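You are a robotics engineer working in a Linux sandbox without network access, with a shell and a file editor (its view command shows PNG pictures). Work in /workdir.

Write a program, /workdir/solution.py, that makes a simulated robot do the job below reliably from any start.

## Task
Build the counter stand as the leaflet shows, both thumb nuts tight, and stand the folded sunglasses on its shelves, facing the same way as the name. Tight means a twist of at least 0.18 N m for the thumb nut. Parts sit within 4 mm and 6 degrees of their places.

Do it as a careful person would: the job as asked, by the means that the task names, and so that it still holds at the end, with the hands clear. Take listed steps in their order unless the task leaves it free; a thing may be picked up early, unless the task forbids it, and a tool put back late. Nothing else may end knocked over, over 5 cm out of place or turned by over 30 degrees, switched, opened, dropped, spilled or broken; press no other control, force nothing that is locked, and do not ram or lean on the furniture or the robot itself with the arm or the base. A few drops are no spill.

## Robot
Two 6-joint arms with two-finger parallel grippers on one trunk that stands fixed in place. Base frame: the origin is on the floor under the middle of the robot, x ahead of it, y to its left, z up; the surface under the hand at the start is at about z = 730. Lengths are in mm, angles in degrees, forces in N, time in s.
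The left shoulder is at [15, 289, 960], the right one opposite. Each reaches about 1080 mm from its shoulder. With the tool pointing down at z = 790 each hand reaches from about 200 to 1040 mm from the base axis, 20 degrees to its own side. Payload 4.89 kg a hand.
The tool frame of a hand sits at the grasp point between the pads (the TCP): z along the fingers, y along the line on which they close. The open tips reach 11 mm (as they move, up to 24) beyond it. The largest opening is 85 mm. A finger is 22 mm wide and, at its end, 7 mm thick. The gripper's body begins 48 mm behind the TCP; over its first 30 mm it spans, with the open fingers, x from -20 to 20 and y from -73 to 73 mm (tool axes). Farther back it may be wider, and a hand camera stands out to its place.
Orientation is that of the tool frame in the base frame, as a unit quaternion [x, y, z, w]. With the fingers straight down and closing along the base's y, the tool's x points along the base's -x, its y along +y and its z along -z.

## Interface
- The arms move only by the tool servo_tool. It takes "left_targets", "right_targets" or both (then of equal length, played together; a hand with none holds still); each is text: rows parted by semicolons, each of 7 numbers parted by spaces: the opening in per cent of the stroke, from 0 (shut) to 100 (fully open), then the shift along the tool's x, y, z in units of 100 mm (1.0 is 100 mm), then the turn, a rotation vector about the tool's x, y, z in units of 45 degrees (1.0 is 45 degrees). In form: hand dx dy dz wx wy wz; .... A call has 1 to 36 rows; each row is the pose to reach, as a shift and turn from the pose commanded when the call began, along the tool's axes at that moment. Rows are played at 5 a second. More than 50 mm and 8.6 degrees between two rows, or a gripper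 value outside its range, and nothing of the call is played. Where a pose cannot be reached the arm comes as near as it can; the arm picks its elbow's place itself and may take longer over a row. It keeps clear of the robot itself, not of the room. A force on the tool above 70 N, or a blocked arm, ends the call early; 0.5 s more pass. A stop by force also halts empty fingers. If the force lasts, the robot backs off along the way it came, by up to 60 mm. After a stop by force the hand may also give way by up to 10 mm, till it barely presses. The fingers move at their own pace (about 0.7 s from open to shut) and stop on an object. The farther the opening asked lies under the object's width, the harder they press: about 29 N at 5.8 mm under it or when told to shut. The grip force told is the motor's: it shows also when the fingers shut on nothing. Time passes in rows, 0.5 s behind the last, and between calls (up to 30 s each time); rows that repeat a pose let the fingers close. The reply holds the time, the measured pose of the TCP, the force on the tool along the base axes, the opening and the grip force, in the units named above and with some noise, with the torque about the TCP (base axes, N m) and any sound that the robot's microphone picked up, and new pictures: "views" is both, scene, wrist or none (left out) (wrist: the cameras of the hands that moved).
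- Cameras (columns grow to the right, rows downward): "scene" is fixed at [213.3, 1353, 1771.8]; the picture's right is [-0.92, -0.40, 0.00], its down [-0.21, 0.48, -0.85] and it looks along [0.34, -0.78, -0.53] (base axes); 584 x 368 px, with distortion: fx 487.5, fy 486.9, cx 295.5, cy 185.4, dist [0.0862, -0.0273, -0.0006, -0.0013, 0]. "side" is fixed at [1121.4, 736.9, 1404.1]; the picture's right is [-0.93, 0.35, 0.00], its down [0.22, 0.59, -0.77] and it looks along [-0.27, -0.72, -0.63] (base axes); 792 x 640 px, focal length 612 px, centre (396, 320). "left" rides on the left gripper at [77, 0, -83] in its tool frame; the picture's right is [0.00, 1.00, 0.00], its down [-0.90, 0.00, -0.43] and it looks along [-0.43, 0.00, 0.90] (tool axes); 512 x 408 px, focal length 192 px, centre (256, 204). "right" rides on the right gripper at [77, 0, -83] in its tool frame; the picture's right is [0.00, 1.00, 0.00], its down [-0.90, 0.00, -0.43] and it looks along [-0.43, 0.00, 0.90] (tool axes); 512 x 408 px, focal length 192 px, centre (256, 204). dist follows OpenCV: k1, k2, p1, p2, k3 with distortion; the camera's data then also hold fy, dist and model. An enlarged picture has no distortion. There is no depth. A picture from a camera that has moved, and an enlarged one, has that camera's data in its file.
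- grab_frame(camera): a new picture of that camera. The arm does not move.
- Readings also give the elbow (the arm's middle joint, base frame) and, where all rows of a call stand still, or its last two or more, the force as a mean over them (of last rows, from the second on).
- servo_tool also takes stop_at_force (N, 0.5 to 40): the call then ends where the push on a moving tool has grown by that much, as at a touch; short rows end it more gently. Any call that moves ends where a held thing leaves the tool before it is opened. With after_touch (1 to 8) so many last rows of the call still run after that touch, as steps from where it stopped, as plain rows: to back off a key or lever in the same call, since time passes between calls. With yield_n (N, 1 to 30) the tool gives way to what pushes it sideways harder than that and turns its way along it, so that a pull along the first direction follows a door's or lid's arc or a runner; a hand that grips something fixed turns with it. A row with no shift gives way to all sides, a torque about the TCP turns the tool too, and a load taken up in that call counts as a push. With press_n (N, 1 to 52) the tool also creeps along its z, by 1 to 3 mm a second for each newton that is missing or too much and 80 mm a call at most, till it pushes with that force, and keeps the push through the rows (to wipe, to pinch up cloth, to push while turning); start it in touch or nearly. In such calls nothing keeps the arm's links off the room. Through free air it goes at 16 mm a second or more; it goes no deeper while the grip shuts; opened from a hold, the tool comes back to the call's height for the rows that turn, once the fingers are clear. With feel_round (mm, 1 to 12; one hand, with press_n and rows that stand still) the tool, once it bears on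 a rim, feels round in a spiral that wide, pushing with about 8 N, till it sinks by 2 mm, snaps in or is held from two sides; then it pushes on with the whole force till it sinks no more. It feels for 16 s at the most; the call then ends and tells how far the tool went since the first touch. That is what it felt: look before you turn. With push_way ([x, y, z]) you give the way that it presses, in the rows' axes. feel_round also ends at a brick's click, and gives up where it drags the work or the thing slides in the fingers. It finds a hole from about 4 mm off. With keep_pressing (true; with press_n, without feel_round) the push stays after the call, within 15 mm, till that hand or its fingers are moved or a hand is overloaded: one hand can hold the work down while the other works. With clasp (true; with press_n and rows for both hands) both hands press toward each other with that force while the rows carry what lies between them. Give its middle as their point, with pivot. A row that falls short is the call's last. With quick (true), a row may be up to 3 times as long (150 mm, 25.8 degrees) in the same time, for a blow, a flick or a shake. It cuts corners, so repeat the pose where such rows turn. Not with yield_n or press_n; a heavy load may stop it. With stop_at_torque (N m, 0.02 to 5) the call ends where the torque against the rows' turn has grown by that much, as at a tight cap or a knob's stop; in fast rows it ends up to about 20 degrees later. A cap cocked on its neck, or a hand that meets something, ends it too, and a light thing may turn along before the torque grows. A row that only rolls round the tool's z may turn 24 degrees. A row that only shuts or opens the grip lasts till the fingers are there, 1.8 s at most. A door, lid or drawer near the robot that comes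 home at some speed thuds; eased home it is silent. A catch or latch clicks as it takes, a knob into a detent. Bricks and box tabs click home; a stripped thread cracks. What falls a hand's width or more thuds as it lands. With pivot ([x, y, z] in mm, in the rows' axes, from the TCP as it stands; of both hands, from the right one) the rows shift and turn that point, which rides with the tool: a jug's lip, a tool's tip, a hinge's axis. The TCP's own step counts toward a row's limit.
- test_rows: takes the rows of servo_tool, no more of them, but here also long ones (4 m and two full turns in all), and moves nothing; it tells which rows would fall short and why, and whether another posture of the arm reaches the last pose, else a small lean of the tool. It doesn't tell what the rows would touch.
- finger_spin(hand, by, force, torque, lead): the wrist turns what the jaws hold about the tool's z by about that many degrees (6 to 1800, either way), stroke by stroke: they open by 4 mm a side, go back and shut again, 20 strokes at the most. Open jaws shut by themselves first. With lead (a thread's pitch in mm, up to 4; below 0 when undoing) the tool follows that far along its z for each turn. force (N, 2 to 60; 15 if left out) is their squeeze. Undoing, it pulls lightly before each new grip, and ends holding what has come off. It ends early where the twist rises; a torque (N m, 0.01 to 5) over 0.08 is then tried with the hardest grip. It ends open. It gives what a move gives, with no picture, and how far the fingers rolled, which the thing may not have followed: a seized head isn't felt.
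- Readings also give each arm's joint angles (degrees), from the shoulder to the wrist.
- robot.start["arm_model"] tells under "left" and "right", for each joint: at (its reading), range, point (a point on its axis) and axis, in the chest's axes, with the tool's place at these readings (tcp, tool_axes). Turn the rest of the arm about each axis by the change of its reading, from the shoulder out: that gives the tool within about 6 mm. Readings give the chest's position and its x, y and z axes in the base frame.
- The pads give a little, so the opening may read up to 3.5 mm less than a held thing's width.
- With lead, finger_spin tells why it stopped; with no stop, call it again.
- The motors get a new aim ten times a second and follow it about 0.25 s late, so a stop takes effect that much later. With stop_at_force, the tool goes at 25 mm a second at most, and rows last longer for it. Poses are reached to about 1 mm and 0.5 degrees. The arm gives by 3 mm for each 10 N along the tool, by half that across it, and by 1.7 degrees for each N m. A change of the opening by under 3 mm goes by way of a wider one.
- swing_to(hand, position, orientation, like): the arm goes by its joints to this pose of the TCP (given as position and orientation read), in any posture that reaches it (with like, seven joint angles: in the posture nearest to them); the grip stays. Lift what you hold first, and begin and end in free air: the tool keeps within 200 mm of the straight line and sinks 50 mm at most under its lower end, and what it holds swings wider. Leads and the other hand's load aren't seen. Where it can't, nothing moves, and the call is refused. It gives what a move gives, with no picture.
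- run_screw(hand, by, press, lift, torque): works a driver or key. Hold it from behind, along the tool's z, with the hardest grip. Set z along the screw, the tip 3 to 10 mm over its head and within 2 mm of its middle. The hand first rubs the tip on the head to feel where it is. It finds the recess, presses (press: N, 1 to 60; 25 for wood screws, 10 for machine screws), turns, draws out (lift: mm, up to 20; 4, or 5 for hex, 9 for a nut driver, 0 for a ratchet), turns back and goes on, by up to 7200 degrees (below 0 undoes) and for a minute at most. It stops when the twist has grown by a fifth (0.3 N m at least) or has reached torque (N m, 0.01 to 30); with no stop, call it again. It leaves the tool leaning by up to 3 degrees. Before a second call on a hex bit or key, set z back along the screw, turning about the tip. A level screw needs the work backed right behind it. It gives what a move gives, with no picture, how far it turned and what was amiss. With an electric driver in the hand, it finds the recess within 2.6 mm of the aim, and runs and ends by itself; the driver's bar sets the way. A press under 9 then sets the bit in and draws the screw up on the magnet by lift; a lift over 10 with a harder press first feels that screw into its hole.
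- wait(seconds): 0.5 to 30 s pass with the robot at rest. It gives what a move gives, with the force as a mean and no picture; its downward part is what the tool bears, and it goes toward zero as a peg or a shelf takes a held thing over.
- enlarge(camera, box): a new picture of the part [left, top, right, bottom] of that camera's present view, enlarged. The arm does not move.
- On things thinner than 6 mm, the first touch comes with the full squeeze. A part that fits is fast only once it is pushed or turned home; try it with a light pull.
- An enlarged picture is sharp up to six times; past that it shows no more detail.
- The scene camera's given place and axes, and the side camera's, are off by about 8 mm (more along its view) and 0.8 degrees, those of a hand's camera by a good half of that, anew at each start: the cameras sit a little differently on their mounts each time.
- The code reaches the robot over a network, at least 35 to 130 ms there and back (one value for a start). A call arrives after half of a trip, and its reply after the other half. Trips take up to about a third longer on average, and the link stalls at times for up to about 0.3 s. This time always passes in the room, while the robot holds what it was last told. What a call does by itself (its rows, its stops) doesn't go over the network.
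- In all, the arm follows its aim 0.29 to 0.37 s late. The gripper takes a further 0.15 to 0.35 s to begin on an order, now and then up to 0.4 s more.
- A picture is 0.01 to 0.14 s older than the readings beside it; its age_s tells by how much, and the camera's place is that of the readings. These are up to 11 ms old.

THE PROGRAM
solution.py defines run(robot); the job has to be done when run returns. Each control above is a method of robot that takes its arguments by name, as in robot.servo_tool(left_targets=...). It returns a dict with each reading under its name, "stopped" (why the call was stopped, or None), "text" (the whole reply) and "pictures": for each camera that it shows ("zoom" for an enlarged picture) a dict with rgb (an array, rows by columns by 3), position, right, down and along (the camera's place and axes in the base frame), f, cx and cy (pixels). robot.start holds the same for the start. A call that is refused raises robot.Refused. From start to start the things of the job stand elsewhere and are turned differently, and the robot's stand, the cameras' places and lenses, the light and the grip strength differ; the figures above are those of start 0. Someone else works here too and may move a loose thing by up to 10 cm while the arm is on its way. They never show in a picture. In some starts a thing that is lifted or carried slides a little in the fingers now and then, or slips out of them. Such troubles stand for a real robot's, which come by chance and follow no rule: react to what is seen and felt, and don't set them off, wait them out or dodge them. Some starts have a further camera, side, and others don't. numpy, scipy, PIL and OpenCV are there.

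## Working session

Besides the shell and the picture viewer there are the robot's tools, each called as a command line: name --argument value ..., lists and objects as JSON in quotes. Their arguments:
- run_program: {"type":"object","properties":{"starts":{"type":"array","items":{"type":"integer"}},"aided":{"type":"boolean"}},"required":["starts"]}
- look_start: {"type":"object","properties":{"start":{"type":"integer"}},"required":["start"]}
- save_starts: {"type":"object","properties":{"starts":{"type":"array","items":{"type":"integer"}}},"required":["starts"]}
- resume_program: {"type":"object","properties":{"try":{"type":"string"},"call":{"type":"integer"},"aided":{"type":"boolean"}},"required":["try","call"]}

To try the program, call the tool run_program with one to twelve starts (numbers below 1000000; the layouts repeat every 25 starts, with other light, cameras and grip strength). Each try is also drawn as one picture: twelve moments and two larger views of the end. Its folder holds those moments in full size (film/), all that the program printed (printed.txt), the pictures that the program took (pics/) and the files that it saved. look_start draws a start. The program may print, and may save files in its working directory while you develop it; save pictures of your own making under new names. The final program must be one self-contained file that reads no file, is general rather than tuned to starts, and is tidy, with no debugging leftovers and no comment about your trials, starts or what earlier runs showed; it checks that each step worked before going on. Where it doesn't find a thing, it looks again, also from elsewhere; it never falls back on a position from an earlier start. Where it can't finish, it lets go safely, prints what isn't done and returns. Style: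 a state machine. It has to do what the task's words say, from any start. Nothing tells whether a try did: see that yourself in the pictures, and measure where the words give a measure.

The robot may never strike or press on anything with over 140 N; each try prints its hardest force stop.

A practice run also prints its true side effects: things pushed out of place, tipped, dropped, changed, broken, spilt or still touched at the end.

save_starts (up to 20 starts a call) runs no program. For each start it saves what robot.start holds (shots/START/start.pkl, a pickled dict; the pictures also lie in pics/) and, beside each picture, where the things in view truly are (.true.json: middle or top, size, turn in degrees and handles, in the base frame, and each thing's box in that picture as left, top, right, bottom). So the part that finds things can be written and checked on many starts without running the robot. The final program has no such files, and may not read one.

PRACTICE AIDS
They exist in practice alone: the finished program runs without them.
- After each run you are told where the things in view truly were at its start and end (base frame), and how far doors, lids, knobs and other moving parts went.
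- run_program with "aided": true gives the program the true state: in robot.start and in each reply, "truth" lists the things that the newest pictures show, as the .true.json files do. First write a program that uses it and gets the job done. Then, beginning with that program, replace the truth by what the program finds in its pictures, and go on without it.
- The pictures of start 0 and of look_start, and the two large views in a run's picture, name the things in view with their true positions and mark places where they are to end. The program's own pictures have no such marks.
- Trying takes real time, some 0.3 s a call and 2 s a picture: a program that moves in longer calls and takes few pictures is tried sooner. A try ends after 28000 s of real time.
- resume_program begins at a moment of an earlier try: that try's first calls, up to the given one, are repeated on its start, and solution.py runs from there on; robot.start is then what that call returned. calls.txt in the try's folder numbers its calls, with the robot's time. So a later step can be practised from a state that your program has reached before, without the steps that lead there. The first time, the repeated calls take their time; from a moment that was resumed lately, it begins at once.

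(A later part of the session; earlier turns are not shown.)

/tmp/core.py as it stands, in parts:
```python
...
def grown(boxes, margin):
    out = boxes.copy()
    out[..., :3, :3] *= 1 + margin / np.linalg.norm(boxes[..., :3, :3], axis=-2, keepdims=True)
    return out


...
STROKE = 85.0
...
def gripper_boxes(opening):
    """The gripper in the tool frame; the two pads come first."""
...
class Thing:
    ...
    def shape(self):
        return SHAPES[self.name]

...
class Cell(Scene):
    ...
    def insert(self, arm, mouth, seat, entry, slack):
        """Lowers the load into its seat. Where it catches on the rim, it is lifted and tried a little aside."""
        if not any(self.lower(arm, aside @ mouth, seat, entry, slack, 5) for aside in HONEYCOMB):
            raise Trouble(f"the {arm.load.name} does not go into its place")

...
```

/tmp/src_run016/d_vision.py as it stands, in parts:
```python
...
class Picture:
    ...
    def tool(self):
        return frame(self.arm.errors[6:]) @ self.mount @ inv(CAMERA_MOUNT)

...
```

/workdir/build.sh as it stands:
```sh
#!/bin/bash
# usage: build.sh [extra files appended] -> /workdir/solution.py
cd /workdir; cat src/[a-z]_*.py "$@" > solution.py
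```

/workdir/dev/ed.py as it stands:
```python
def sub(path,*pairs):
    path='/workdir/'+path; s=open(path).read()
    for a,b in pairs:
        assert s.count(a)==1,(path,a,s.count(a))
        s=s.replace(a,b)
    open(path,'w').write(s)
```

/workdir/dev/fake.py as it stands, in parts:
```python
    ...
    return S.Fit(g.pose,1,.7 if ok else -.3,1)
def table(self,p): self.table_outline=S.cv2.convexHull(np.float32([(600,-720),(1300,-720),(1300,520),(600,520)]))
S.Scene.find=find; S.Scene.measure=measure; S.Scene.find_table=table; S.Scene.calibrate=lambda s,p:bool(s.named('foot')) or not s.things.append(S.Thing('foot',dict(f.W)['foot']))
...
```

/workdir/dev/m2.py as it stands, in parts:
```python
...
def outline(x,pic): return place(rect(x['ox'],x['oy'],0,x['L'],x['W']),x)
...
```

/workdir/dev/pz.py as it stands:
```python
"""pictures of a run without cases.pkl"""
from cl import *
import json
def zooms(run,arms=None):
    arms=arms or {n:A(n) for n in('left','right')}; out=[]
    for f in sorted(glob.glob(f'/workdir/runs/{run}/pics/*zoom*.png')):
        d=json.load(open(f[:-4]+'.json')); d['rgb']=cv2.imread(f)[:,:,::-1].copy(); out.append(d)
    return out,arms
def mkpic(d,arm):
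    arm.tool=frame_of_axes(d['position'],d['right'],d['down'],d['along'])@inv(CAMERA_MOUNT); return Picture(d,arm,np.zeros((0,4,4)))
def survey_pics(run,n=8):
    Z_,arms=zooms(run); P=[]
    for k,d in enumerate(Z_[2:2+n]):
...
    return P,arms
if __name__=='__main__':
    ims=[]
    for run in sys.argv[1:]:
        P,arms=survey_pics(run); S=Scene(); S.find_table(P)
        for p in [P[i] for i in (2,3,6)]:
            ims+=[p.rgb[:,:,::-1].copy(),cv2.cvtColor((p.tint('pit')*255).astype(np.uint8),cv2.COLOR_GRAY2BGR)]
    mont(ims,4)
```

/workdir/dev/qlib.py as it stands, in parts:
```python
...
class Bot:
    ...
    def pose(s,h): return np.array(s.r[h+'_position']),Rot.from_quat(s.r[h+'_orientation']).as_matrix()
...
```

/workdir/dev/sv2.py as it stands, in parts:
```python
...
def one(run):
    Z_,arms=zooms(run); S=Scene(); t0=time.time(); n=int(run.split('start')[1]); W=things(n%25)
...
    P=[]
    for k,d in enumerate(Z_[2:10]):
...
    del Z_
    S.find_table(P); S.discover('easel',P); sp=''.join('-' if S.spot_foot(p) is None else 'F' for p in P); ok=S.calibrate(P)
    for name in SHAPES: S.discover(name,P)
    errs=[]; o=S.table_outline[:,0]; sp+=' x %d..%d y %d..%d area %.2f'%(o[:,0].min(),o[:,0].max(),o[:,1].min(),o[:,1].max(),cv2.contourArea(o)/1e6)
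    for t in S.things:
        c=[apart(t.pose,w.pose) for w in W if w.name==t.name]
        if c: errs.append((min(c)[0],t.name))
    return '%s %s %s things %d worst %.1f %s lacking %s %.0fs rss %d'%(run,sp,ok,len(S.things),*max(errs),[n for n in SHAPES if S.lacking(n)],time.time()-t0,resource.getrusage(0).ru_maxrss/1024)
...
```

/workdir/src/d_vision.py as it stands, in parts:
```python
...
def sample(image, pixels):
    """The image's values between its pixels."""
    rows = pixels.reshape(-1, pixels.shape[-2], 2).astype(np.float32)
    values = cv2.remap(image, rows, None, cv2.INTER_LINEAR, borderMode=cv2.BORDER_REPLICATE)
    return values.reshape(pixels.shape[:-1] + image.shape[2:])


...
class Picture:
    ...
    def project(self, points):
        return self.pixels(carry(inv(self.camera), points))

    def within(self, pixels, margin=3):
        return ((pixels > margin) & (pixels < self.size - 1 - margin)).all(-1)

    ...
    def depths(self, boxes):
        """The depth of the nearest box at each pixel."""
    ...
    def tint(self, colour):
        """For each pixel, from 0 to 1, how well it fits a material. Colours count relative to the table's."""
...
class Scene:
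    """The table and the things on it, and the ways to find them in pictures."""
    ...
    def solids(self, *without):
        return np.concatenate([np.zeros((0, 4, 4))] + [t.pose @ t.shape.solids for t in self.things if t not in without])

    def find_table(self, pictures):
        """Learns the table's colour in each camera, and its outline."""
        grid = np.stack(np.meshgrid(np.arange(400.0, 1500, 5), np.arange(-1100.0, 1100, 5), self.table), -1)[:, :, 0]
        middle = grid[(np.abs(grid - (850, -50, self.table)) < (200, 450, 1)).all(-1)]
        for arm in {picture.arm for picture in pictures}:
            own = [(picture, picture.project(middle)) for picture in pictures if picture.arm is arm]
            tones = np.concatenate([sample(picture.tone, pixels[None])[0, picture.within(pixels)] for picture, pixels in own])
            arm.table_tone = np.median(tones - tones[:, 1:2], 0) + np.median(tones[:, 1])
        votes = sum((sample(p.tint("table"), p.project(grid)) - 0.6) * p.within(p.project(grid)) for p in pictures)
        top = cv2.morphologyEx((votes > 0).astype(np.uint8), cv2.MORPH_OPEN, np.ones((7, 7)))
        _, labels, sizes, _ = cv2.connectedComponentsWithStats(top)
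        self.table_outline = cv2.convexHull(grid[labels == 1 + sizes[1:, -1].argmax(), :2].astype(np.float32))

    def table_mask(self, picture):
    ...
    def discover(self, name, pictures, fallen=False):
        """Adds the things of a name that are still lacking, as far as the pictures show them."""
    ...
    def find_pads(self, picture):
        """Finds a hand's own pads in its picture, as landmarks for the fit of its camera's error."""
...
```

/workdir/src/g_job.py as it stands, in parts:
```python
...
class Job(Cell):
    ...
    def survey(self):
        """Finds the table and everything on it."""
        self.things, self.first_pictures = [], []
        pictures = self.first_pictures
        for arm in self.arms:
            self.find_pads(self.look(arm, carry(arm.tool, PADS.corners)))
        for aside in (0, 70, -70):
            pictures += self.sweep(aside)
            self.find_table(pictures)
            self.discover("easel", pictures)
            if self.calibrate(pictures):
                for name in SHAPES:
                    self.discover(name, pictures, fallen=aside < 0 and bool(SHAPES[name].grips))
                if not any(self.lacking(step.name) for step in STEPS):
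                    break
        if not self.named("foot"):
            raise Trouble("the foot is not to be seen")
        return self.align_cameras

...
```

View /tmp/m.png

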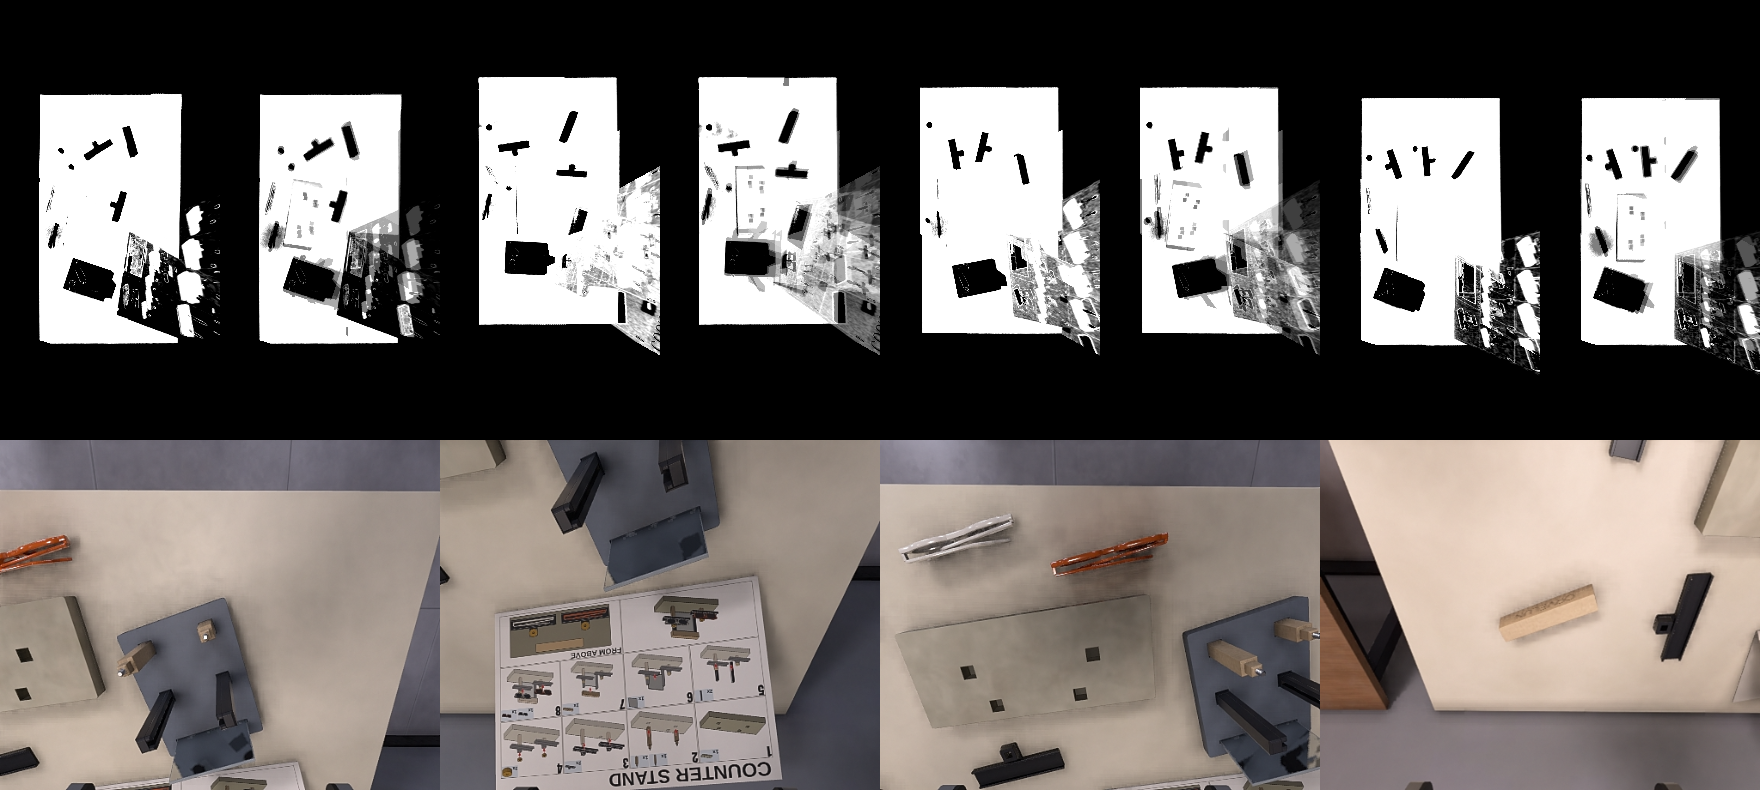

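```bash
cd /workdir; python - <<'E'
import sys; sys.path.insert(0,'dev')
from ed import sub
sub('src/d_vision.py',
('''        """Learns the table's colour in each camera, and its outline."""
        grid = np.stack(np.meshgrid(np.arange(400.0, 1500, 5), np.arange(-1100.0, 1100, 5), self.table), -1)[:, :, 0]
''','''        """Learns the table's colour in each camera, and its outline where the leaflet's easel leaves it in sight."""
        grid = np.stack(np.meshgrid(np.arange(400.0, 1500, 5), np.arange(-1100.0, 1100, 5), self.table), -1)[:, :, 0]
'''),
('''        votes = sum((sample(p.tint("table"), p.project(grid)) - 0.6) * p.within(p.project(grid)) for p in pictures)
        top = cv2.morphologyEx((votes > 0).astype(np.uint8), cv2.MORPH_OPEN, np.ones((7, 7)))
        _, labels, sizes, _ = cv2.connectedComponentsWithStats(top)
        self.table_outline = cv2.convexHull(grid[labels == 1 + sizes[1:, -1].argmax(), :2].astype(np.float32))
''','''        self.discover("easel", pictures)
        top = np.zeros(grid.shape[:2], np.uint8)
        for picture in pictures:
            pixels, clear = picture.project(grid), picture.depths(grown(self.solids(), 15)) > 5000
            top |= (sample(picture.tint("table") * clear, pixels) > 0.5) & picture.within(pixels)
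        _, labels, sizes, _ = cv2.connectedComponentsWithStats(cv2.morphologyEx(top, cv2.MORPH_OPEN, np.ones((7, 7))))
        top = (labels > 0) & (sizes[labels, -1] > sizes[1:, -1].max() / 10)
        self.table_outline = cv2.convexHull(grid[top, :2].astype(np.float32))
'''))
sub('src/g_job.py',('''            self.discover("easel", pictures)
''',''))
sub('dev/sv2.py',("S.discover('easel',P); ",""))
sub('dev/fake.py',("def table(self,p): ","def table(self,p): self.discover('easel',p); "))
E
cd dev; cat > /tmp/q.py <<'E'
import sys; sys.path.insert(0,'/workdir/dev')
from pz import *
import multiprocessing as mp
def one(run):
    Z_,arms=zooms(run)
    S=Scene()
    for d,a in zip(Z_,arms.values()): S.find_pads(mkpic(d,a))
    P=[]
    for k,d in enumerate(Z_[2:10]):
        p=mkpic(d,arms['left' if k%8<4 else 'right']); p.screens=p.tool@gripper_boxes(STROKE)[:-3]; P.append(p)
    S.find_table(P); o=S.table_outline[:,0]
    return run+' x %d..%d y %d..%d area %.2f'%(o[:,0].min(),o[:,0].max(),o[:,1].min(),o[:,1].max(),cv2.contourArea(o)/1e6)+str([t.pose[:2,3] for t in S.things])
runs=sorted({p.split('start')[-1]:p.split('/')[-1] for p in sorted(glob.glob('/workdir/runs/01[3456]*'))}.values())
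for r in mp.Pool(2).imap(one,runs): print(r,flush=True)
E
python /tmp/q.py
```

```text
import 2.2
013_start0 x 610..1290 y -715..-20 area 0.44[]
013_start2 x 610..1290 y -725..-115 area 0.40[]
013_start3 x 600..1305 y -715..95 area 0.55[]
013_start6 x 630..1290 y -725..-85 area 0.38[array([825.76, -43.76])]
014_start10 x 595..1305 y -630..615 area 0.84[array([1011.58,  264.76])]
014_start12 x 600..1300 y -610..620 area 0.79[array([1067.15,  385.12])]
014_start13 x 590..1295 y -715..520 area 0.79[array([1039.38,  266.71])]
014_start7 x 600..1295 y -615..620 area 0.84[array([1065.47,  275.42])]
015_start1 x 600..1310 y -615..620 area 0.80[array([1065.98,  375.52])]
015_start15 x 595..1295 y -720..505 area 0.85[array([1050.8 ,  170.72])]
015_start16 x 595..1305 y -615..625 area 0.87[array([1027.32,  235.84])]
015_start17 x 600..1305 y -710..520 area 0.80[array([1065.1 ,  262.77])]
015_start5 x 595..1295 y -715..520 area 0.86[array([1007.67,  102.66])]
015_start8 x 595..1300 y -675..570 area 0.87[array([1037.01,  150.84])]
015_start9 x 600..1310 y -725..515 area 0.81[array([1047.58,  262.09])]
016_start11 x 605..1310 y -625..610 area 0.84[array([1000.68,  270.58])]
016_start14 x 595..1300 y -630..615 area 0.85[array([1063.83,  286.54])]
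016_start24 x 600..1310 y -665..565 area 0.83[array([1047.67,  280.15])]
016_start4 x 610..1310 y -715..520 area 0.86[array([1096.88,  131.84])]
```

```bash
cd /workdir; ./build.sh dev/log.py; cd dev; python fake.py '[7]'
```

```text
import 1.3
7 done 12 t 782 calls 363 pics 102 cpu 60 [] []
```

run_program --starts '[32,33,35,42,43,44,45,46,47,48,49]' --aided true

```text
start 32: the program ran to its end; ended at 1143 s after 553 calls; force stops 0; side effects: none; picture: runs/018_start32/film.png
truly, at the start (base frame, mm): concrete foot middle [839.0, -2.0, 748.0], turned -94.0 degrees; short maple post middle [807.0, 344.0, 787.0], turned -76.0 degrees; small shelf middle [739.0, -355.0, 740.0], turned 112.0 degrees; sample sunglasses middle [703.0, 115.0, 752.0], turned -110.0 degrees; long maple post middle [828.0, 257.0, 814.0], turned -76.0 degrees; small shelf middle [932.0, -380.0, 740.0], turned -76.0 degrees; sample sunglasses middle [663.0, -91.0, 751.0], turned -70.0 degrees; grooved upright middle [880.0, 362.0, 825.0], turned -76.0 degrees; grooved upright middle [901.0, 275.0, 825.0], turned 104.0 degrees; mirror panel middle [966.0, 337.0, 801.0], turned -76.0 degrees; name board middle [1065.0, -163.0, 746.0], turned 73.0 degrees; thumb nut middle [793.0, -212.0, 738.0], turned -115.0 degrees; thumb nut middle [740.0, -482.0, 738.0], turned -160.0 degrees; white sample sunglasses right temple middle [678.0, -90.0, 756.0], turned to 87.6 degrees (shut 88.0, open 0.0); white sample sunglasses left temple middle [670.0, -85.0, 756.0], turned to 88.0 degrees (shut 88.0, open 0.0); orange sample sunglasses left temple middle [713.0, 116.0, 757.0], turned to 88.0 degrees (shut 88.0, open 0.0)
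truly, at the end (base frame, mm): concrete foot middle [839.0, -2.0, 748.0], turned -94.0 degrees; short maple post middle [838.0, 86.0, 789.0], turned -94.0 degrees; small shelf middle [804.0, -89.0, 873.0], turned -92.0 degrees; sample sunglasses middle [703.0, 115.0, 752.0], turned -110.0 degrees; long maple post middle [826.0, -90.0, 816.0], turned -94.0 degrees; small shelf middle [816.0, 88.0, 818.0], turned -94.0 degrees; sample sunglasses middle [663.0, -91.0, 751.0], turned -70.0 degrees; grooved upright middle [891.0, 57.0, 827.0], turned -94.0 degrees; grooved upright middle [883.0, -67.0, 827.0], turned 86.0 degrees; mirror panel middle [886.0, -4.0, 831.0], turned -94.0 degrees; name board middle [1065.0, -163.0, 746.0], turned 73.0 degrees; thumb nut middle [824.0, -90.0, 891.0], turned -167.0 degrees; thumb nut middle [836.0, 86.0, 836.0], turned -61.0 degrees
truly, parts that move: white sample sunglasses right temple turns from 88 (shut) to 0 (open) degrees: 87.6 at the start, 87.6 to 87.6 on the way, 87.6 at the end; white sample sunglasses left temple turns from 88 (shut) to 0 (open) degrees: 88 at the start, 88 to 88 on the way, 88 at the end; orange sample sunglasses left temple turns from 88 (shut) to 0 (open) degrees: 88 at the start, 88 to 88 on the way, 88 at the end; orange sample sunglasses right temple turns from 88 (shut) to 0 (open) degrees: 87.6 at the start, 87.6 to 87.6 on the way, 87.6 at the end
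.2   99. ] yaw 171 tilt 0
     #114 measure mirror q0.76 a0.35 s1.42 shift [1.1 0.1 0. ] [-0.   0.  -0.2] | true [-255.3 -126.4   99. ] yaw 171 tilt 0
     #115 find mirror q0.76 a0.41 s1.35 at [1139.8   66.   732. ] up [0. 1. 0.] | true [-248.  -134.7   99. ] yaw 81 tilt 0
1143 GIVE_UP mirror
1143 RECOVER mirror
Not done: mirror, board, orange glasses, white glasses
                                                                                                                                                                                                                                                                                                                                                                                                                                                                                                                                                                                                                                                                                                                                                                                                                                                                                                                                                                                                                                                                                                                                                                                                                                                                                                                                                                                                                                                                                                                                                                                                                                                                                                                                                                                                                                                                                                                                                                                                                                                                                
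t=1143 done 8/12 rss 210 cpu 220
949 search mirror
1005 search mirror
1074 search mirror
1143 give_up mirror
1143 recover mirror

start 33: the program ran to its end; ended at 1134 s after 600 calls; force stops 0; side effects: none; picture: runs/018_start33/film.png
truly, at the start (base frame, mm): concrete foot middle [848.0, -50.0, 748.0], turned -90.0 degrees; short maple post middle [738.0, 279.0, 787.0], turned -95.0 degrees; small shelf middle [778.0, -412.0, 740.0], turned 69.0 degrees; sample sunglasses middle [706.0, 23.0, 752.0], turned -79.0 degrees; long maple post middle [730.0, 189.0, 814.0], turned -95.0 degrees; small shelf middle [944.0, -342.0, 740.0], turned 66.0 degrees; sample sunglasses middle [649.0, -166.0, 751.0], turned -110.0 degrees; grooved upright middle [812.0, 273.0, 825.0], turned -95.0 degrees; grooved upright middle [805.0, 183.0, 825.0], turned 85.0 degrees; mirror panel middle [887.0, 221.0, 801.0], turned -95.0 degrees; name board middle [1031.0, -134.0, 746.0], turned 23.0 degrees; thumb nut middle [741.0, -92.0, 738.0], turned 70.0 degrees; thumb nut middle [731.0, -259.0, 738.0], turned 134.0 degrees; drilled block middle [806.0, 228.0, 743.0], turned -95.0 degrees; white sample sunglasses right temple middle [661.0, -174.0, 756.0], turned to 87.6 degrees (shut 88.0, open 0.0); white sample sunglasses left temple middle [659.0, -165.0, 756.0], turned to 88.0 degrees (shut 88.0, open 0.0)
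truly, at the end (base frame, mm): concrete foot middle [848.0, -50.0, 748.0], turned -90.0 degrees; short maple post middle [841.0, 38.0, 789.0], turned -90.0 degrees; small shelf middle [820.0, 38.0, 818.0], turned -90.0 degrees; sample sunglasses middle [798.0, 39.0, 835.0], turned -89.0 degrees; long maple post middle [840.0, -138.0, 816.0], turned -90.0 degrees; small shelf middle [818.0, -138.0, 873.0], turned -90.0 degrees; sample sunglasses middle [799.0, -138.0, 889.0], turned -89.0 degrees; grooved upright middle [896.0, 12.0, 827.0], turned -90.0 degrees; grooved upright middle [896.0, -112.0, 827.0], turned 90.0 degrees; mirror panel middle [896.0, -49.0, 831.0], turned -90.0 degrees; name board middle [896.0, -50.0, 920.0], turned -90.0 degrees; thumb nut middle [839.0, -138.0, 891.0], turned 87.0 degrees; thumb nut middle [840.0, 38.0, 836.0], turned -124.0 degrees
truly, parts that move: white sample sunglasses right temple turns from 88 (shut) to 0 (open) degrees: 87.6 at the start, 87.6 to 88 on the way, 87.6 at the end; white sample sunglasses left temple turns from 88 (shut) to 0 (open) degrees: 88 at the start, 88 to 88 on the way, 88 at the end; orange sample sunglasses right temple turns from 88 (shut) to 0 (open) degrees: 87.6 at the start, 87.6 to 88 on the way, 87.6 at the end; orange sample sunglasses left temple turns from 88 (shut) to 0 (open) degrees: 88 at the start, 88 to 88 on the way, 88 at the end
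e board q0.93 a0.56 s1.76 shift [ 0.1 -0.1 -0.5] [-1.  -0.1 -0.3] | true [-0.4  0.   0.4] yaw 1 tilt 0
     #131 measure orange glasses q0.72 a0.49 s1.64 shift [0.3 0.3 0.4] [ 0.9  0.6 -0.1] | true [-0.1 -0.4  0.7] yaw 1 tilt 2
     #132 measure white glasses q0.74 a0.40 s1.71 shift [ 0.2  0.2 -0.3] [ 0.4 -0.6  0. ] | true [ 0.4 -0.1 -1. ] yaw 0 tilt 1
The stand is built and the sunglasses stand on it.
                                                                                                                                                                                                                                                                                                                                                                                                                                                                                                                                                                                                                                                                                                                                                                                                                                                                                                                                                                                                                                                                                                                                                                                                                                                                                                                                                                                                                                                                                                                                                                                                                                                                                                                                                                                                                                                                                                                                                                                                                                                                          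      
t=1134 done 12/12 rss 205 cpu 170
522 approach: the right arm did not arrive
522 recover nut

start 35: the program ran to its end; ended at 1836 s after 825 calls; force stops 0; side effects: stand glasses orange on the floor; picture: runs/018_start35/film.png
truly, at the start (base frame, mm): concrete foot middle [811.0, -24.0, 748.0], turned -81.0 degrees; short maple post middle [756.0, 318.0, 787.0], turned -72.0 degrees; small shelf middle [981.0, -71.0, 740.0], turned 106.0 degrees; sample sunglasses middle [669.0, 80.0, 752.0], turned -77.0 degrees; long maple post middle [785.0, 232.0, 814.0], turned -72.0 degrees; small shelf middle [881.0, -360.0, 740.0], turned 148.0 degrees; sample sunglasses middle [653.0, -101.0, 751.0], turned -75.0 degrees; grooved upright middle [828.0, 341.0, 825.0], turned -72.0 degrees; grooved upright middle [856.0, 256.0, 825.0], turned 108.0 degrees; mirror panel middle [916.0, 323.0, 801.0], turned -72.0 degrees; name board middle [1038.0, -386.0, 746.0], turned -107.0 degrees; thumb nut middle [704.0, -343.0, 738.0], turned 154.0 degrees; thumb nut middle [755.0, -263.0, 738.0], turned -9.0 degrees; white sample sunglasses right temple middle [668.0, -101.0, 756.0], turned to 87.6 degrees (shut 88.0, open 0.0); white sample sunglasses left temple middle [661.0, -95.0, 756.0], turned to 88.0 degrees (shut 88.0, open 0.0); orange sample sunglasses left temple middle [676.0, 85.0, 757.0], turned to 88.0 degrees (shut 88.0, open 0.0)
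truly, at the end (base frame, mm): concrete foot middle [811.0, -24.0, 748.0], turned -81.0 degrees; short maple post middle [791.0, 62.0, 789.0], turned -81.0 degrees; small shelf middle [794.0, -116.0, 873.0], turned -82.0 degrees; sample sunglasses middle [534.0, -232.0, 23.0], turned 21.0 degrees; long maple post middle [816.0, -113.0, 816.0], turned -81.0 degrees; small shelf middle [769.0, 59.0, 818.0], turned -82.0 degrees; sample sunglasses middle [653.0, -101.0, 751.0], turned -75.0 degrees; grooved upright middle [849.0, 44.0, 827.0], turned -81.0 degrees; grooved upright middle [868.0, -79.0, 827.0], turned 98.0 degrees; mirror panel middle [858.0, -16.0, 831.0], turned -81.0 degrees; name board middle [858.0, -17.0, 920.0], turned -82.0 degrees; thumb nut middle [790.0, 62.0, 836.0], turned -106.0 degrees; thumb nut middle [814.0, -113.0, 891.0], turned -53.0 degrees
truly, parts that move: white sample sunglasses right temple turns from 88 (shut) to 0 (open) degrees: 87.6 at the start, 87.6 to 87.6 on the way, 87.6 at the end; white sample sunglasses left temple turns from 88 (shut) to 0 (open) degrees: 88 at the start, 88 to 88 on the way, 88 at the end; orange sample sunglasses left temple turns from 88 (shut) to 0 (open) degrees: 88 at the start, 88 to 88 on the way, 88 at the end; orange sample sunglasses right temple turns from 88 (shut) to 0 (open) degrees: 87.6 at the start, 87.2 to 87.8 on the way, 87.6 at the end
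                                                                                                                                                                                                                                                                                                                                                                                                                                                                                                                                                                                                                                                                                                                                                                                                                                                                                                                                                                                                                                                                                                                                                                                                                                                                                                                                                                                                                                                                                                                                                                                                                                                                                                                                                                                         
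t=1836 done 10/12 rss 310 cpu 509
1082 mount: the orange glasses slipped out of the hand
1082 recover orange glasses
1088 search orange glasses
1205 take: the fingers did not find the orange glasses
1205 recover orange glasses
1216 search orange glasses
1329 take: the fingers did not find the orange glasses
1329 recover orange glasses
1341 search orange glasses
1453 take: the fingers did not find the orange glasses
1453 recover orange glasses
1465 search orange glasses
1576 take: the fingers did not find the orange glasses
1576 recover orange glasses
1588 search orange glasses
1698 take heard: thud, thud
1712 take: the fingers did not find the orange glasses
1712 recover orange glasses
1728 search orange glasses
1836 give_up orange glasses
1836 recover orange glasses

start 42: the program ran to its end; ended at 1281 s after 681 calls; force stops 0; side effects: none; picture: runs/018_start42/film.png
truly, at the start (base frame, mm): concrete foot middle [938.0, -152.0, 748.0], turned 177.0 degrees; short maple post middle [758.0, 99.0, 787.0], turned -64.0 degrees; small shelf middle [790.0, -474.0, 740.0], turned 90.0 degrees; sample sunglasses middle [644.0, -11.0, 752.0], turned -102.0 degrees; long maple post middle [798.0, 19.0, 814.0], turned -64.0 degrees; small shelf middle [941.0, -404.0, 740.0], turned -77.0 degrees; sample sunglasses middle [679.0, -246.0, 751.0], turned -81.0 degrees; grooved upright middle [825.0, 132.0, 825.0], turned -64.0 degrees; grooved upright middle [865.0, 52.0, 825.0], turned 116.0 degrees; mirror panel middle [916.0, 127.0, 801.0], turned -64.0 degrees; name board middle [1078.0, -375.0, 746.0], turned -90.0 degrees; thumb nut middle [708.0, -497.0, 738.0], turned -26.0 degrees; thumb nut middle [728.0, -201.0, 738.0], turned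 39.0 degrees; orange sample sunglasses left temple middle [654.0, -9.0, 757.0], turned to 88.0 degrees (shut 88.0, open 0.0); orange sample sunglasses right temple middle [657.0, -18.0, 757.0], turned to 87.6 degrees (shut 88.0, open 0.0); white sample sunglasses left temple middle [687.0, -240.0, 756.0], turned to 88.0 degrees (shut 88.0, open 0.0)
truly, at the end (base frame, mm): concrete foot middle [938.0, -152.0, 748.0], turned 177.0 degrees; short maple post middle [1026.0, -150.0, 789.0], turned -93.0 degrees; small shelf middle [1027.0, -128.0, 818.0], turned 177.0 degrees; sample sunglasses middle [1029.0, -107.0, 835.0], turned 177.0 degrees; long maple post middle [850.0, -141.0, 816.0], turned 177.0 degrees; small shelf middle [849.0, -118.0, 873.0], turned 178.0 degrees; sample sunglasses middle [852.0, -99.0, 889.0], turned 178.0 degrees; grooved upright middle [998.0, -203.0, 827.0], turned 177.0 degrees; grooved upright middle [874.0, -197.0, 827.0], turned -2.0 degrees; mirror panel middle [936.0, -200.0, 831.0], turned 177.0 degrees; name board middle [935.0, -200.0, 920.0], turned 177.0 degrees; thumb nut middle [1026.0, -148.0, 836.0], turned -30.0 degrees; thumb nut middle [849.0, -139.0, 891.0], turned 49.0 degrees
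truly, parts that move: orange sample sunglasses left temple turns from 88 (shut) to 0 (open) degrees: 88 at the start, 88 to 88 on the way, 88 at the end; orange sample sunglasses right temple turns from 88 (shut) to 0 (open) degrees: 87.6 at the start, 87.6 to 88 on the way, 87.6 at the end; white sample sunglasses left temple turns from 88 (shut) to 0 (open) degrees: 88 at the start, 88 to 88 on the way, 88 at the end; white sample sunglasses right temple turns from 88 (shut) to 0 (open) degrees: 87.6 at the start, 87.6 to 88 on the way, 87.6 at the end
d q0.93 a0.65 s1.74 shift [ 0.2 -0.4 -0.1] [-0.5 -0.2 -0.2] | true [0.1 0.3 0.3] yaw -0 tilt 0
     #131 measure orange glasses q0.76 a0.46 s1.36 shift [-0.1 -0.4  0.7] [-0.7  0.3 -0.2] | true [-0.3 -0.5 -0.5] yaw -0 tilt 2
     #132 measure white glasses q0.77 a0.52 s1.69 shift [0.6 0.4 0.6] [ 1.1  0.1 -0.1] | true [ 0.5 -0.4 -1.8] yaw -0 tilt 2
The stand is built and the sunglasses stand on it.
                                                                                                                                                                                                                                                                                                                                                                                                                                                                                                                                                                                                                                                                                                                                                                                                                                                                                                                                                                                                                                                                                                                                                                                                                                                                                                                                                                                                                                                                                             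                                                                                                                                                                                                                                                                                                                                                                                                                                                                                                                                                                                   
t=1281 done 12/12 rss 204 cpu 179
1081 mount: the board has shifted in the hand
1081 recover board

start 43: the program ran to its end; ended at 1020 s after 504 calls; force stops 0; side effects: none; picture: runs/018_start43/film.png
truly, at the start (base frame, mm): concrete foot middle [865.0, -101.0, 748.0], turned -94.0 degrees; short maple post middle [816.0, 304.0, 787.0], turned -98.0 degrees; small shelf middle [1068.0, -219.0, 740.0], turned -5.0 degrees; sample sunglasses middle [681.0, 18.0, 752.0], turned -85.0 degrees; long maple post middle [803.0, 215.0, 814.0], turned -98.0 degrees; small shelf middle [759.0, -548.0, 740.0], turned -101.0 degrees; sample sunglasses middle [654.0, -237.0, 751.0], turned -80.0 degrees; grooved upright middle [890.0, 293.0, 825.0], turned -98.0 degrees; grooved upright middle [877.0, 204.0, 825.0], turned 82.0 degrees; mirror panel middle [961.0, 237.0, 801.0], turned -98.0 degrees; name board middle [1023.0, -403.0, 746.0], turned -127.0 degrees; thumb nut middle [731.0, -75.0, 738.0], turned 55.0 degrees; thumb nut middle [721.0, -304.0, 738.0], turned 9.0 degrees; orange sample sunglasses left temple middle [689.0, 22.0, 757.0], turned to 88.0 degrees (shut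 88.0, open 0.0); orange sample sunglasses right temple middle [695.0, 15.0, 757.0], turned to 87.6 degrees (shut 88.0, open 0.0); white sample sunglasses left temple middle [662.0, -232.0, 756.0], turned to 88.0 degrees (shut 88.0, open 0.0)
truly, at the end (base frame, mm): concrete foot middle [865.0, -101.0, 748.0], turned -94.0 degrees; short maple post middle [864.0, -12.0, 789.0], turned -94.0 degrees; small shelf middle [829.0, -186.0, 873.0], turned -94.0 degrees; sample sunglasses middle [681.0, 18.0, 752.0], turned -85.0 degrees; long maple post middle [851.0, -188.0, 816.0], turned -94.0 degrees; small shelf middle [843.0, -11.0, 818.0], turned -94.0 degrees; sample sunglasses middle [654.0, -237.0, 751.0], turned -80.0 degrees; grooved upright middle [917.0, -42.0, 827.0], turned -94.0 degrees; grooved upright middle [909.0, -166.0, 827.0], turned 86.0 degrees; mirror panel middle [886.0, 251.0, 758.0], turned -97.0 degrees; name board middle [1023.0, -403.0, 746.0], turned -127.0 degrees; thumb nut middle [863.0, -12.0, 836.0], turned 130.0 degrees; thumb nut middle [850.0, -188.0, 891.0], turned 40.0 degrees; white sample sunglasses right temple middle [669.0, -239.0, 756.0], turned to 87.6 degrees (shut 88.0, open 0.0); white sample sunglasses left temple middle [662.0, -232.0, 756.0], turned to 88.0 degrees (shut 88.0, open 0.0)
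truly, parts that move: orange sample sunglasses left temple turns from 88 (shut) to 0 (open) degrees: 88 at the start, 88 to 88 on the way, 88 at the end; orange sample sunglasses right temple turns from 88 (shut) to 0 (open) degrees: 87.6 at the start, 87.6 to 87.6 on the way, 87.6 at the end; white sample sunglasses left temple turns from 88 (shut) to 0 (open) degrees: 88 at the start, 88 to 88 on the way, 88 at the end; white sample sunglasses right temple turns from 88 (shut) to 0 (open) degrees: 87.6 at the start, 87.6 to 87.6 on the way, 87.6 at the end
 s1.75 shift [0.1 0.9 0. ] [-0. -0.  0.] | true [ 50.2 439.4 -68.5] yaw 1 tilt 90
     #111 find mirror q0.82 a0.61 s0.33 at [1126.3   82.   732. ] up [0. 1. 0.] | true [-239.7  234.    26. ] yaw -97 tilt 90
1020 GIVE_UP mirror
1020 RECOVER mirror
Not done: mirror, board, orange glasses, white glasses
                                                                                                                                                                                                                                                                                                                                                                                                                                                                                                                                                                                                                                                                                                                                                                                                                                                                                                                                                                                                                                                                                                                                                                                                                                                                                                                                                                                                                                                                                                                                                                                          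                                                                                                                                                                                                                                                                                                                                                                                                                                                                                      
t=1020 done 8/12 rss 213 cpu 221
822 hand_over: the mirror slipped out of the hand
822 recover mirror
827 search mirror
890 search mirror
955 search mirror
1020 give_up mirror
1020 recover mirror

start 44: the program ran to its end; ended at 1165 s after 605 calls; force stops 0; side effects: none; picture: runs/018_start44/film.png
truly, at the start (base frame, mm): concrete foot middle [825.0, 22.0, 748.0], turned -92.0 degrees; short maple post middle [719.0, 422.0, 787.0], turned -114.0 degrees; small shelf middle [1002.0, -97.0, 740.0], turned 12.0 degrees; sample sunglasses middle [699.0, 84.0, 752.0], turned -97.0 degrees; long maple post middle [682.0, 340.0, 814.0], turned -114.0 degrees; small shelf middle [1047.0, -292.0, 740.0], turned 90.0 degrees; sample sunglasses middle [669.0, -126.0, 751.0], turned -127.0 degrees; grooved upright middle [787.0, 391.0, 825.0], turned -114.0 degrees; grooved upright middle [750.0, 309.0, 825.0], turned 66.0 degrees; mirror panel middle [840.0, 318.0, 801.0], turned -114.0 degrees; name board middle [921.0, -334.0, 746.0], turned 127.0 degrees; thumb nut middle [640.0, 147.0, 738.0], turned -128.0 degrees; thumb nut middle [788.0, -266.0, 738.0], turned -108.0 degrees; white sample sunglasses right temple middle [678.0, -138.0, 756.0], turned to 87.6 degrees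 (shut 88.0, open 0.0); white sample sunglasses left temple middle [678.0, -129.0, 756.0], turned to 88.0 degrees (shut 88.0, open 0.0); orange sample sunglasses left temple middle [709.0, 86.0, 757.0], turned to 88.0 degrees (shut 88.0, open 0.0)
truly, at the end (base frame, mm): concrete foot middle [825.0, 22.0, 748.0], turned -92.0 degrees; short maple post middle [820.0, 111.0, 789.0], turned -92.0 degrees; small shelf middle [792.0, -64.0, 873.0], turned -92.0 degrees; sample sunglasses middle [779.0, 113.0, 835.0], turned -92.0 degrees; long maple post middle [814.0, -65.0, 816.0], turned 178.0 degrees; small shelf middle [799.0, 111.0, 818.0], turned -92.0 degrees; sample sunglasses middle [771.0, -63.0, 889.0], turned -91.0 degrees; grooved upright middle [874.0, 83.0, 827.0], turned -92.0 degrees; grooved upright middle [870.0, -41.0, 827.0], turned 88.0 degrees; mirror panel middle [872.0, 21.0, 831.0], turned -92.0 degrees; name board middle [873.0, 20.0, 920.0], turned -92.0 degrees; thumb nut middle [819.0, 111.0, 836.0], turned 20.0 degrees; thumb nut middle [812.0, -65.0, 891.0], turned -98.0 degrees
truly, parts that move: white sample sunglasses right temple turns from 88 (shut) to 0 (open) degrees: 87.6 at the start, 87.6 to 88 on the way, 87.6 at the end; white sample sunglasses left temple turns from 88 (shut) to 0 (open) degrees: 88 at the start, 88 to 88 on the way, 88 at the end; orange sample sunglasses left temple turns from 88 (shut) to 0 (open) degrees: 88 at the start, 88 to 88 on the way, 88 at the end; orange sample sunglasses right temple turns from 88 (shut) to 0 (open) degrees: 87.6 at the start, 87.6 to 87.9 on the way, 87.6 at the end
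 2.2] | true [ 6.1  5.7 -0.3] yaw -3 tilt 0
     #131 measure board q0.99 a0.82 s1.57 shift [-0.5 -0.7 -0.1] [-1.2 -0.   0.2] | true [ 0.8 -0.6  0.3] yaw -0 tilt 0
     #132 measure orange glasses q0.78 a0.54 s1.59 shift [-0.6 -0.1  0.2] [ 1.4 -0.2 -0. ] | true [0.6 0.1 0.5] yaw 0 tilt 2
     #133 measure white glasses q0.79 a0.37 s1.60 shift [ 0.6  0.3 -0.3] [0.9 0.1 0. ] | true [-0.4  0.6 -1.2] yaw -0 tilt 1
The stand is built and the sunglasses stand on it.
                                                                                                                                                                                                                                                                                                                                                                                                                                                                                                                                                                                                                                                                                                                                                                                                                                                                                                                                                                                                                                                                                                                                                                                                                                                                                                                                                                                                                                                                                                                                                                                                                                                                                                                                                                                                                                                                                                                                                                                                               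                                                                 
t=1164 done 12/12 rss 210 cpu 178

start 45: the program ran to its end; ended at 1156 s after 593 calls; force stops 0; side effects: none; picture: runs/018_start45/film.png
truly, at the start (base frame, mm): concrete foot middle [842.0, -26.0, 748.0], turned -92.0 degrees; short maple post middle [684.0, 345.0, 787.0], turned -63.0 degrees; small shelf middle [1003.0, -6.0, 740.0], turned 88.0 degrees; sample sunglasses middle [635.0, 68.0, 752.0], turned -88.0 degrees; long maple post middle [724.0, 264.0, 814.0], turned -63.0 degrees; small shelf middle [777.0, -383.0, 740.0], turned 78.0 degrees; sample sunglasses middle [677.0, -12.0, 751.0], turned -84.0 degrees; grooved upright middle [751.0, 378.0, 825.0], turned -63.0 degrees; grooved upright middle [791.0, 298.0, 825.0], turned 117.0 degrees; mirror panel middle [842.0, 373.0, 801.0], turned -63.0 degrees; name board middle [1009.0, -194.0, 746.0], turned 124.0 degrees; thumb nut middle [734.0, 21.0, 738.0], turned 91.0 degrees; thumb nut middle [649.0, -266.0, 738.0], turned 174.0 degrees; white sample sunglasses right temple middle [692.0, -14.0, 756.0], turned to 87.6 degrees (shut 88.0, open 0.0); white sample sunglasses left temple middle [685.0, -7.0, 756.0], turned to 88.0 degrees (shut 88.0, open 0.0); drilled block middle [769.0, 336.0, 743.0], turned -63.0 degrees
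truly, at the end (base frame, mm): concrete foot middle [842.0, -26.0, 748.0], turned -92.0 degrees; short maple post middle [838.0, 63.0, 789.0], turned -92.0 degrees; small shelf middle [809.0, -112.0, 873.0], turned -92.0 degrees; sample sunglasses middle [795.0, 64.0, 835.0], turned -92.0 degrees; long maple post middle [831.0, -113.0, 816.0], turned -92.0 degrees; small shelf middle [816.0, 64.0, 818.0], turned -92.0 degrees; sample sunglasses middle [789.0, -112.0, 889.0], turned -91.0 degrees; grooved upright middle [891.0, 35.0, 827.0], turned -92.0 degrees; grooved upright middle [887.0, -89.0, 827.0], turned 88.0 degrees; mirror panel middle [889.0, -26.0, 831.0], turned -92.0 degrees; name board middle [889.0, -28.0, 920.0], turned -92.0 degrees; thumb nut middle [836.0, 63.0, 836.0], turned 144.0 degrees; thumb nut middle [829.0, -113.0, 891.0], turned -105.0 degrees
truly, parts that move: white sample sunglasses right temple turns from 88 (shut) to 0 (open) degrees: 87.6 at the start, 87.6 to 88 on the way, 87.6 at the end; white sample sunglasses left temple turns from 88 (shut) to 0 (open) degrees: 88 at the start, 88 to 88 on the way, 88 at the end; orange sample sunglasses right temple turns from 88 (shut) to 0 (open) degrees: 87.6 at the start, 87.6 to 87.6 on the way, 87.6 at the end; orange sample sunglasses left temple turns from 88 (shut) to 0 (open) degrees: 88 at the start, 88 to 88 on the way, 88 at the end
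.2] | true [ 5.5  3.7 -0. ] yaw 1 tilt 0
     #130 measure board q0.88 a0.54 s1.87 shift [-0.4  0.3 -0.5] [-0.2  0.2  0.1] | true [-0.4 -0.3  0.5] yaw -0 tilt 0
     #131 measure orange glasses q0.76 a0.52 s1.48 shift [ 0.8  0.8 -0.3] [1.7 0.8 0.4] | true [-0.8  0.6  0.2] yaw 0 tilt 2
     #132 measure white glasses q0.68 a0.47 s1.61 shift [-0.6  0.2 -0.1] [ 0.5 -0.5  0.1] | true [-0.1 -0.6 -1. ] yaw -0 tilt 1
The stand is built and the sunglasses stand on it.
                                                                                                                                                                                                                                                                                                                                                                                                                                                                                                                                                                                                                                                                                                                                                                                                                                                                                                                                                                                                                                                                                                                                                                                                                                                                                                                                                                                                                                                                                                                                                                                                                                                                                                                                                                                                                                                                                                                                                                                                               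                                                                 
t=1156 done 12/12 rss 211 cpu 178

start 46: the program ran to its end; ended at 1178 s after 612 calls; force stops 0; side effects: none; picture: runs/018_start46/film.png
truly, at the start (base frame, mm): concrete foot middle [859.0, -79.0, 748.0], turned -92.0 degrees; short maple post middle [784.0, 283.0, 787.0], turned -78.0 degrees; small shelf middle [1051.0, -166.0, 740.0], turned 14.0 degrees; sample sunglasses middle [671.0, -4.0, 752.0], turned -76.0 degrees; long maple post middle [802.0, 195.0, 814.0], turned -78.0 degrees; small shelf middle [858.0, -347.0, 740.0], turned 93.0 degrees; sample sunglasses middle [742.0, -313.0, 751.0], turned -95.0 degrees; grooved upright middle [858.0, 298.0, 825.0], turned -78.0 degrees; grooved upright middle [876.0, 210.0, 825.0], turned 102.0 degrees; mirror panel middle [944.0, 270.0, 801.0], turned -78.0 degrees; name board middle [800.0, -534.0, 746.0], turned -44.0 degrees; thumb nut middle [749.0, -181.0, 738.0], turned 154.0 degrees; thumb nut middle [681.0, -314.0, 738.0], turned 48.0 degrees; white sample sunglasses left temple middle [751.0, -310.0, 756.0], turned to 88.0 degrees (shut 88.0, open 0.0); white sample sunglasses right temple middle [756.0, -319.0, 756.0], turned to 87.6 degrees (shut 88.0, open 0.0); orange sample sunglasses right temple middle [686.0, -5.0, 757.0], turned to 87.6 degrees (shut 88.0, open 0.0)
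truly, at the end (base frame, mm): concrete foot middle [859.0, -79.0, 748.0], turned -92.0 degrees; short maple post middle [855.0, 10.0, 789.0], turned 178.0 degrees; small shelf middle [826.0, -165.0, 873.0], turned -93.0 degrees; sample sunglasses middle [814.0, 10.0, 835.0], turned -92.0 degrees; long maple post middle [848.0, -166.0, 816.0], turned -2.0 degrees; small shelf middle [834.0, 11.0, 818.0], turned -93.0 degrees; sample sunglasses middle [806.0, -165.0, 889.0], turned -92.0 degrees; grooved upright middle [909.0, -19.0, 827.0], turned -92.0 degrees; grooved upright middle [904.0, -143.0, 827.0], turned 88.0 degrees; mirror panel middle [906.0, -80.0, 831.0], turned -92.0 degrees; name board middle [906.0, -81.0, 920.0], turned -92.0 degrees; thumb nut middle [846.0, -166.0, 891.0], turned -117.0 degrees; thumb nut middle [854.0, 10.0, 836.0], turned -174.0 degrees
truly, parts that move: white sample sunglasses left temple turns from 88 (shut) to 0 (open) degrees: 88 at the start, 88 to 88 on the way, 88 at the end; white sample sunglasses right temple turns from 88 (shut) to 0 (open) degrees: 87.6 at the start, 87.6 to 88 on the way, 87.6 at the end; orange sample sunglasses right temple turns from 88 (shut) to 0 (open) degrees: 87.6 at the start, 87.6 to 88 on the way, 87.6 at the end; orange sample sunglasses left temple turns from 88 (shut) to 0 (open) degrees: 88 at the start, 88 to 88 on the way, 88 at the end
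0.3] | true [-1.7  0.7 -0.1] yaw 1 tilt 0
     #132 measure board q0.94 a0.58 s1.79 shift [ 0.1 -0.4  0.2] [-0.7 -0.  -0.1] | true [-0.3 -0.6  0.4] yaw 0 tilt 0
     #133 measure orange glasses q0.75 a0.57 s1.57 shift [ 0.2 -0.4 -0.1] [-0.2  0.2 -0.1] | true [0.2 0.2 0.1] yaw -0 tilt 2
     #134 measure white glasses q0.79 a0.37 s1.70 shift [ 0.4  0.  -0.4] [ 1.  -0.8 -0. ] | true [-0.   0.4 -1. ] yaw 0 tilt 1
The stand is built and the sunglasses stand on it.
                                                                                                                                                                                                                                                                                                                                                                                                                                                                                                                                                                                                                                                                                                                                                                                                                                                                                                                                                                                                                                                                                                                                                                                                                                                                                                                                                                                                                                                                                                                                                                                                                                                                                                                                                                                                                                                                                                                                                                                                               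                                                                 
t=1178 done 12/12 rss 212 cpu 179

start 47: the program ran to its end; ended at 1221 s after 602 calls; force stops 0; side effects: none; picture: runs/018_start47/film.png
truly, at the start (base frame, mm): concrete foot middle [827.0, -128.0, 748.0], turned 89.0 degrees; short maple post middle [859.0, 307.0, 787.0], turned -128.0 degrees; small shelf middle [1095.0, -220.0, 740.0], turned 84.0 degrees; sample sunglasses middle [715.0, 58.0, 752.0], turned -101.0 degrees; long maple post middle [803.0, 236.0, 814.0], turned -128.0 degrees; small shelf middle [871.0, -409.0, 740.0], turned -100.0 degrees; sample sunglasses middle [695.0, -146.0, 751.0], turned -117.0 degrees; grooved upright middle [918.0, 261.0, 825.0], turned -128.0 degrees; grooved upright middle [862.0, 190.0, 825.0], turned 52.0 degrees; mirror panel middle [952.0, 177.0, 801.0], turned -128.0 degrees; name board middle [968.0, -367.0, 746.0], turned -90.0 degrees; thumb nut middle [637.0, 4.0, 738.0], turned -44.0 degrees; thumb nut middle [676.0, -422.0, 738.0], turned -108.0 degrees; orange sample sunglasses left temple middle [725.0, 60.0, 757.0], turned to 88.0 degrees (shut 88.0, open 0.0); white sample sunglasses right temple middle [706.0, -156.0, 756.0], turned to 87.6 degrees (shut 88.0, open 0.0); orange sample sunglasses right temple middle [728.0, 52.0, 757.0], turned to 87.6 degrees (shut 88.0, open 0.0)
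truly, at the end (base frame, mm): concrete foot middle [827.0, -128.0, 748.0], turned 89.0 degrees; short maple post middle [833.0, -216.0, 789.0], turned -90.0 degrees; small shelf middle [858.0, -41.0, 873.0], turned 89.0 degrees; sample sunglasses middle [875.0, -217.0, 835.0], turned 90.0 degrees; long maple post middle [836.0, -40.0, 816.0], turned 179.0 degrees; small shelf middle [855.0, -216.0, 818.0], turned 89.0 degrees; sample sunglasses middle [878.0, -41.0, 889.0], turned 90.0 degrees; grooved upright middle [778.0, -189.0, 827.0], turned 90.0 degrees; grooved upright middle [780.0, -65.0, 827.0], turned -91.0 degrees; mirror panel middle [778.0, -128.0, 831.0], turned 89.0 degrees; name board middle [779.0, -128.0, 920.0], turned 89.0 degrees; thumb nut middle [838.0, -40.0, 891.0], turned -148.0 degrees; thumb nut middle [835.0, -216.0, 836.0], turned 105.0 degrees
truly, parts that move: orange sample sunglasses left temple turns from 88 (shut) to 0 (open) degrees: 88 at the start, 88 to 88 on the way, 88 at the end; white sample sunglasses right temple turns from 88 (shut) to 0 (open) degrees: 87.6 at the start, 87.6 to 87.9 on the way, 87.6 at the end; orange sample sunglasses right temple turns from 88 (shut) to 0 (open) degrees: 87.6 at the start, 87.6 to 88 on the way, 87.6 at the end; white sample sunglasses left temple turns from 88 (shut) to 0 (open) degrees: 88 at the start, 88 to 88 on the way, 88 at the end
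hift [ 1.2 -0.3  0.5] [-0.  -0.2  0. ] | true [-0.2 -1.1  0.6] yaw -0 tilt 2
     #134 measure white glasses q0.79 a0.41 s1.62 shift [-0.1  0.2 -0. ] [ 0.5  0.  -0.2] | true [ 0.5 -0.7 -1.5] yaw 1 tilt 1
The stand is built and the sunglasses stand on it.
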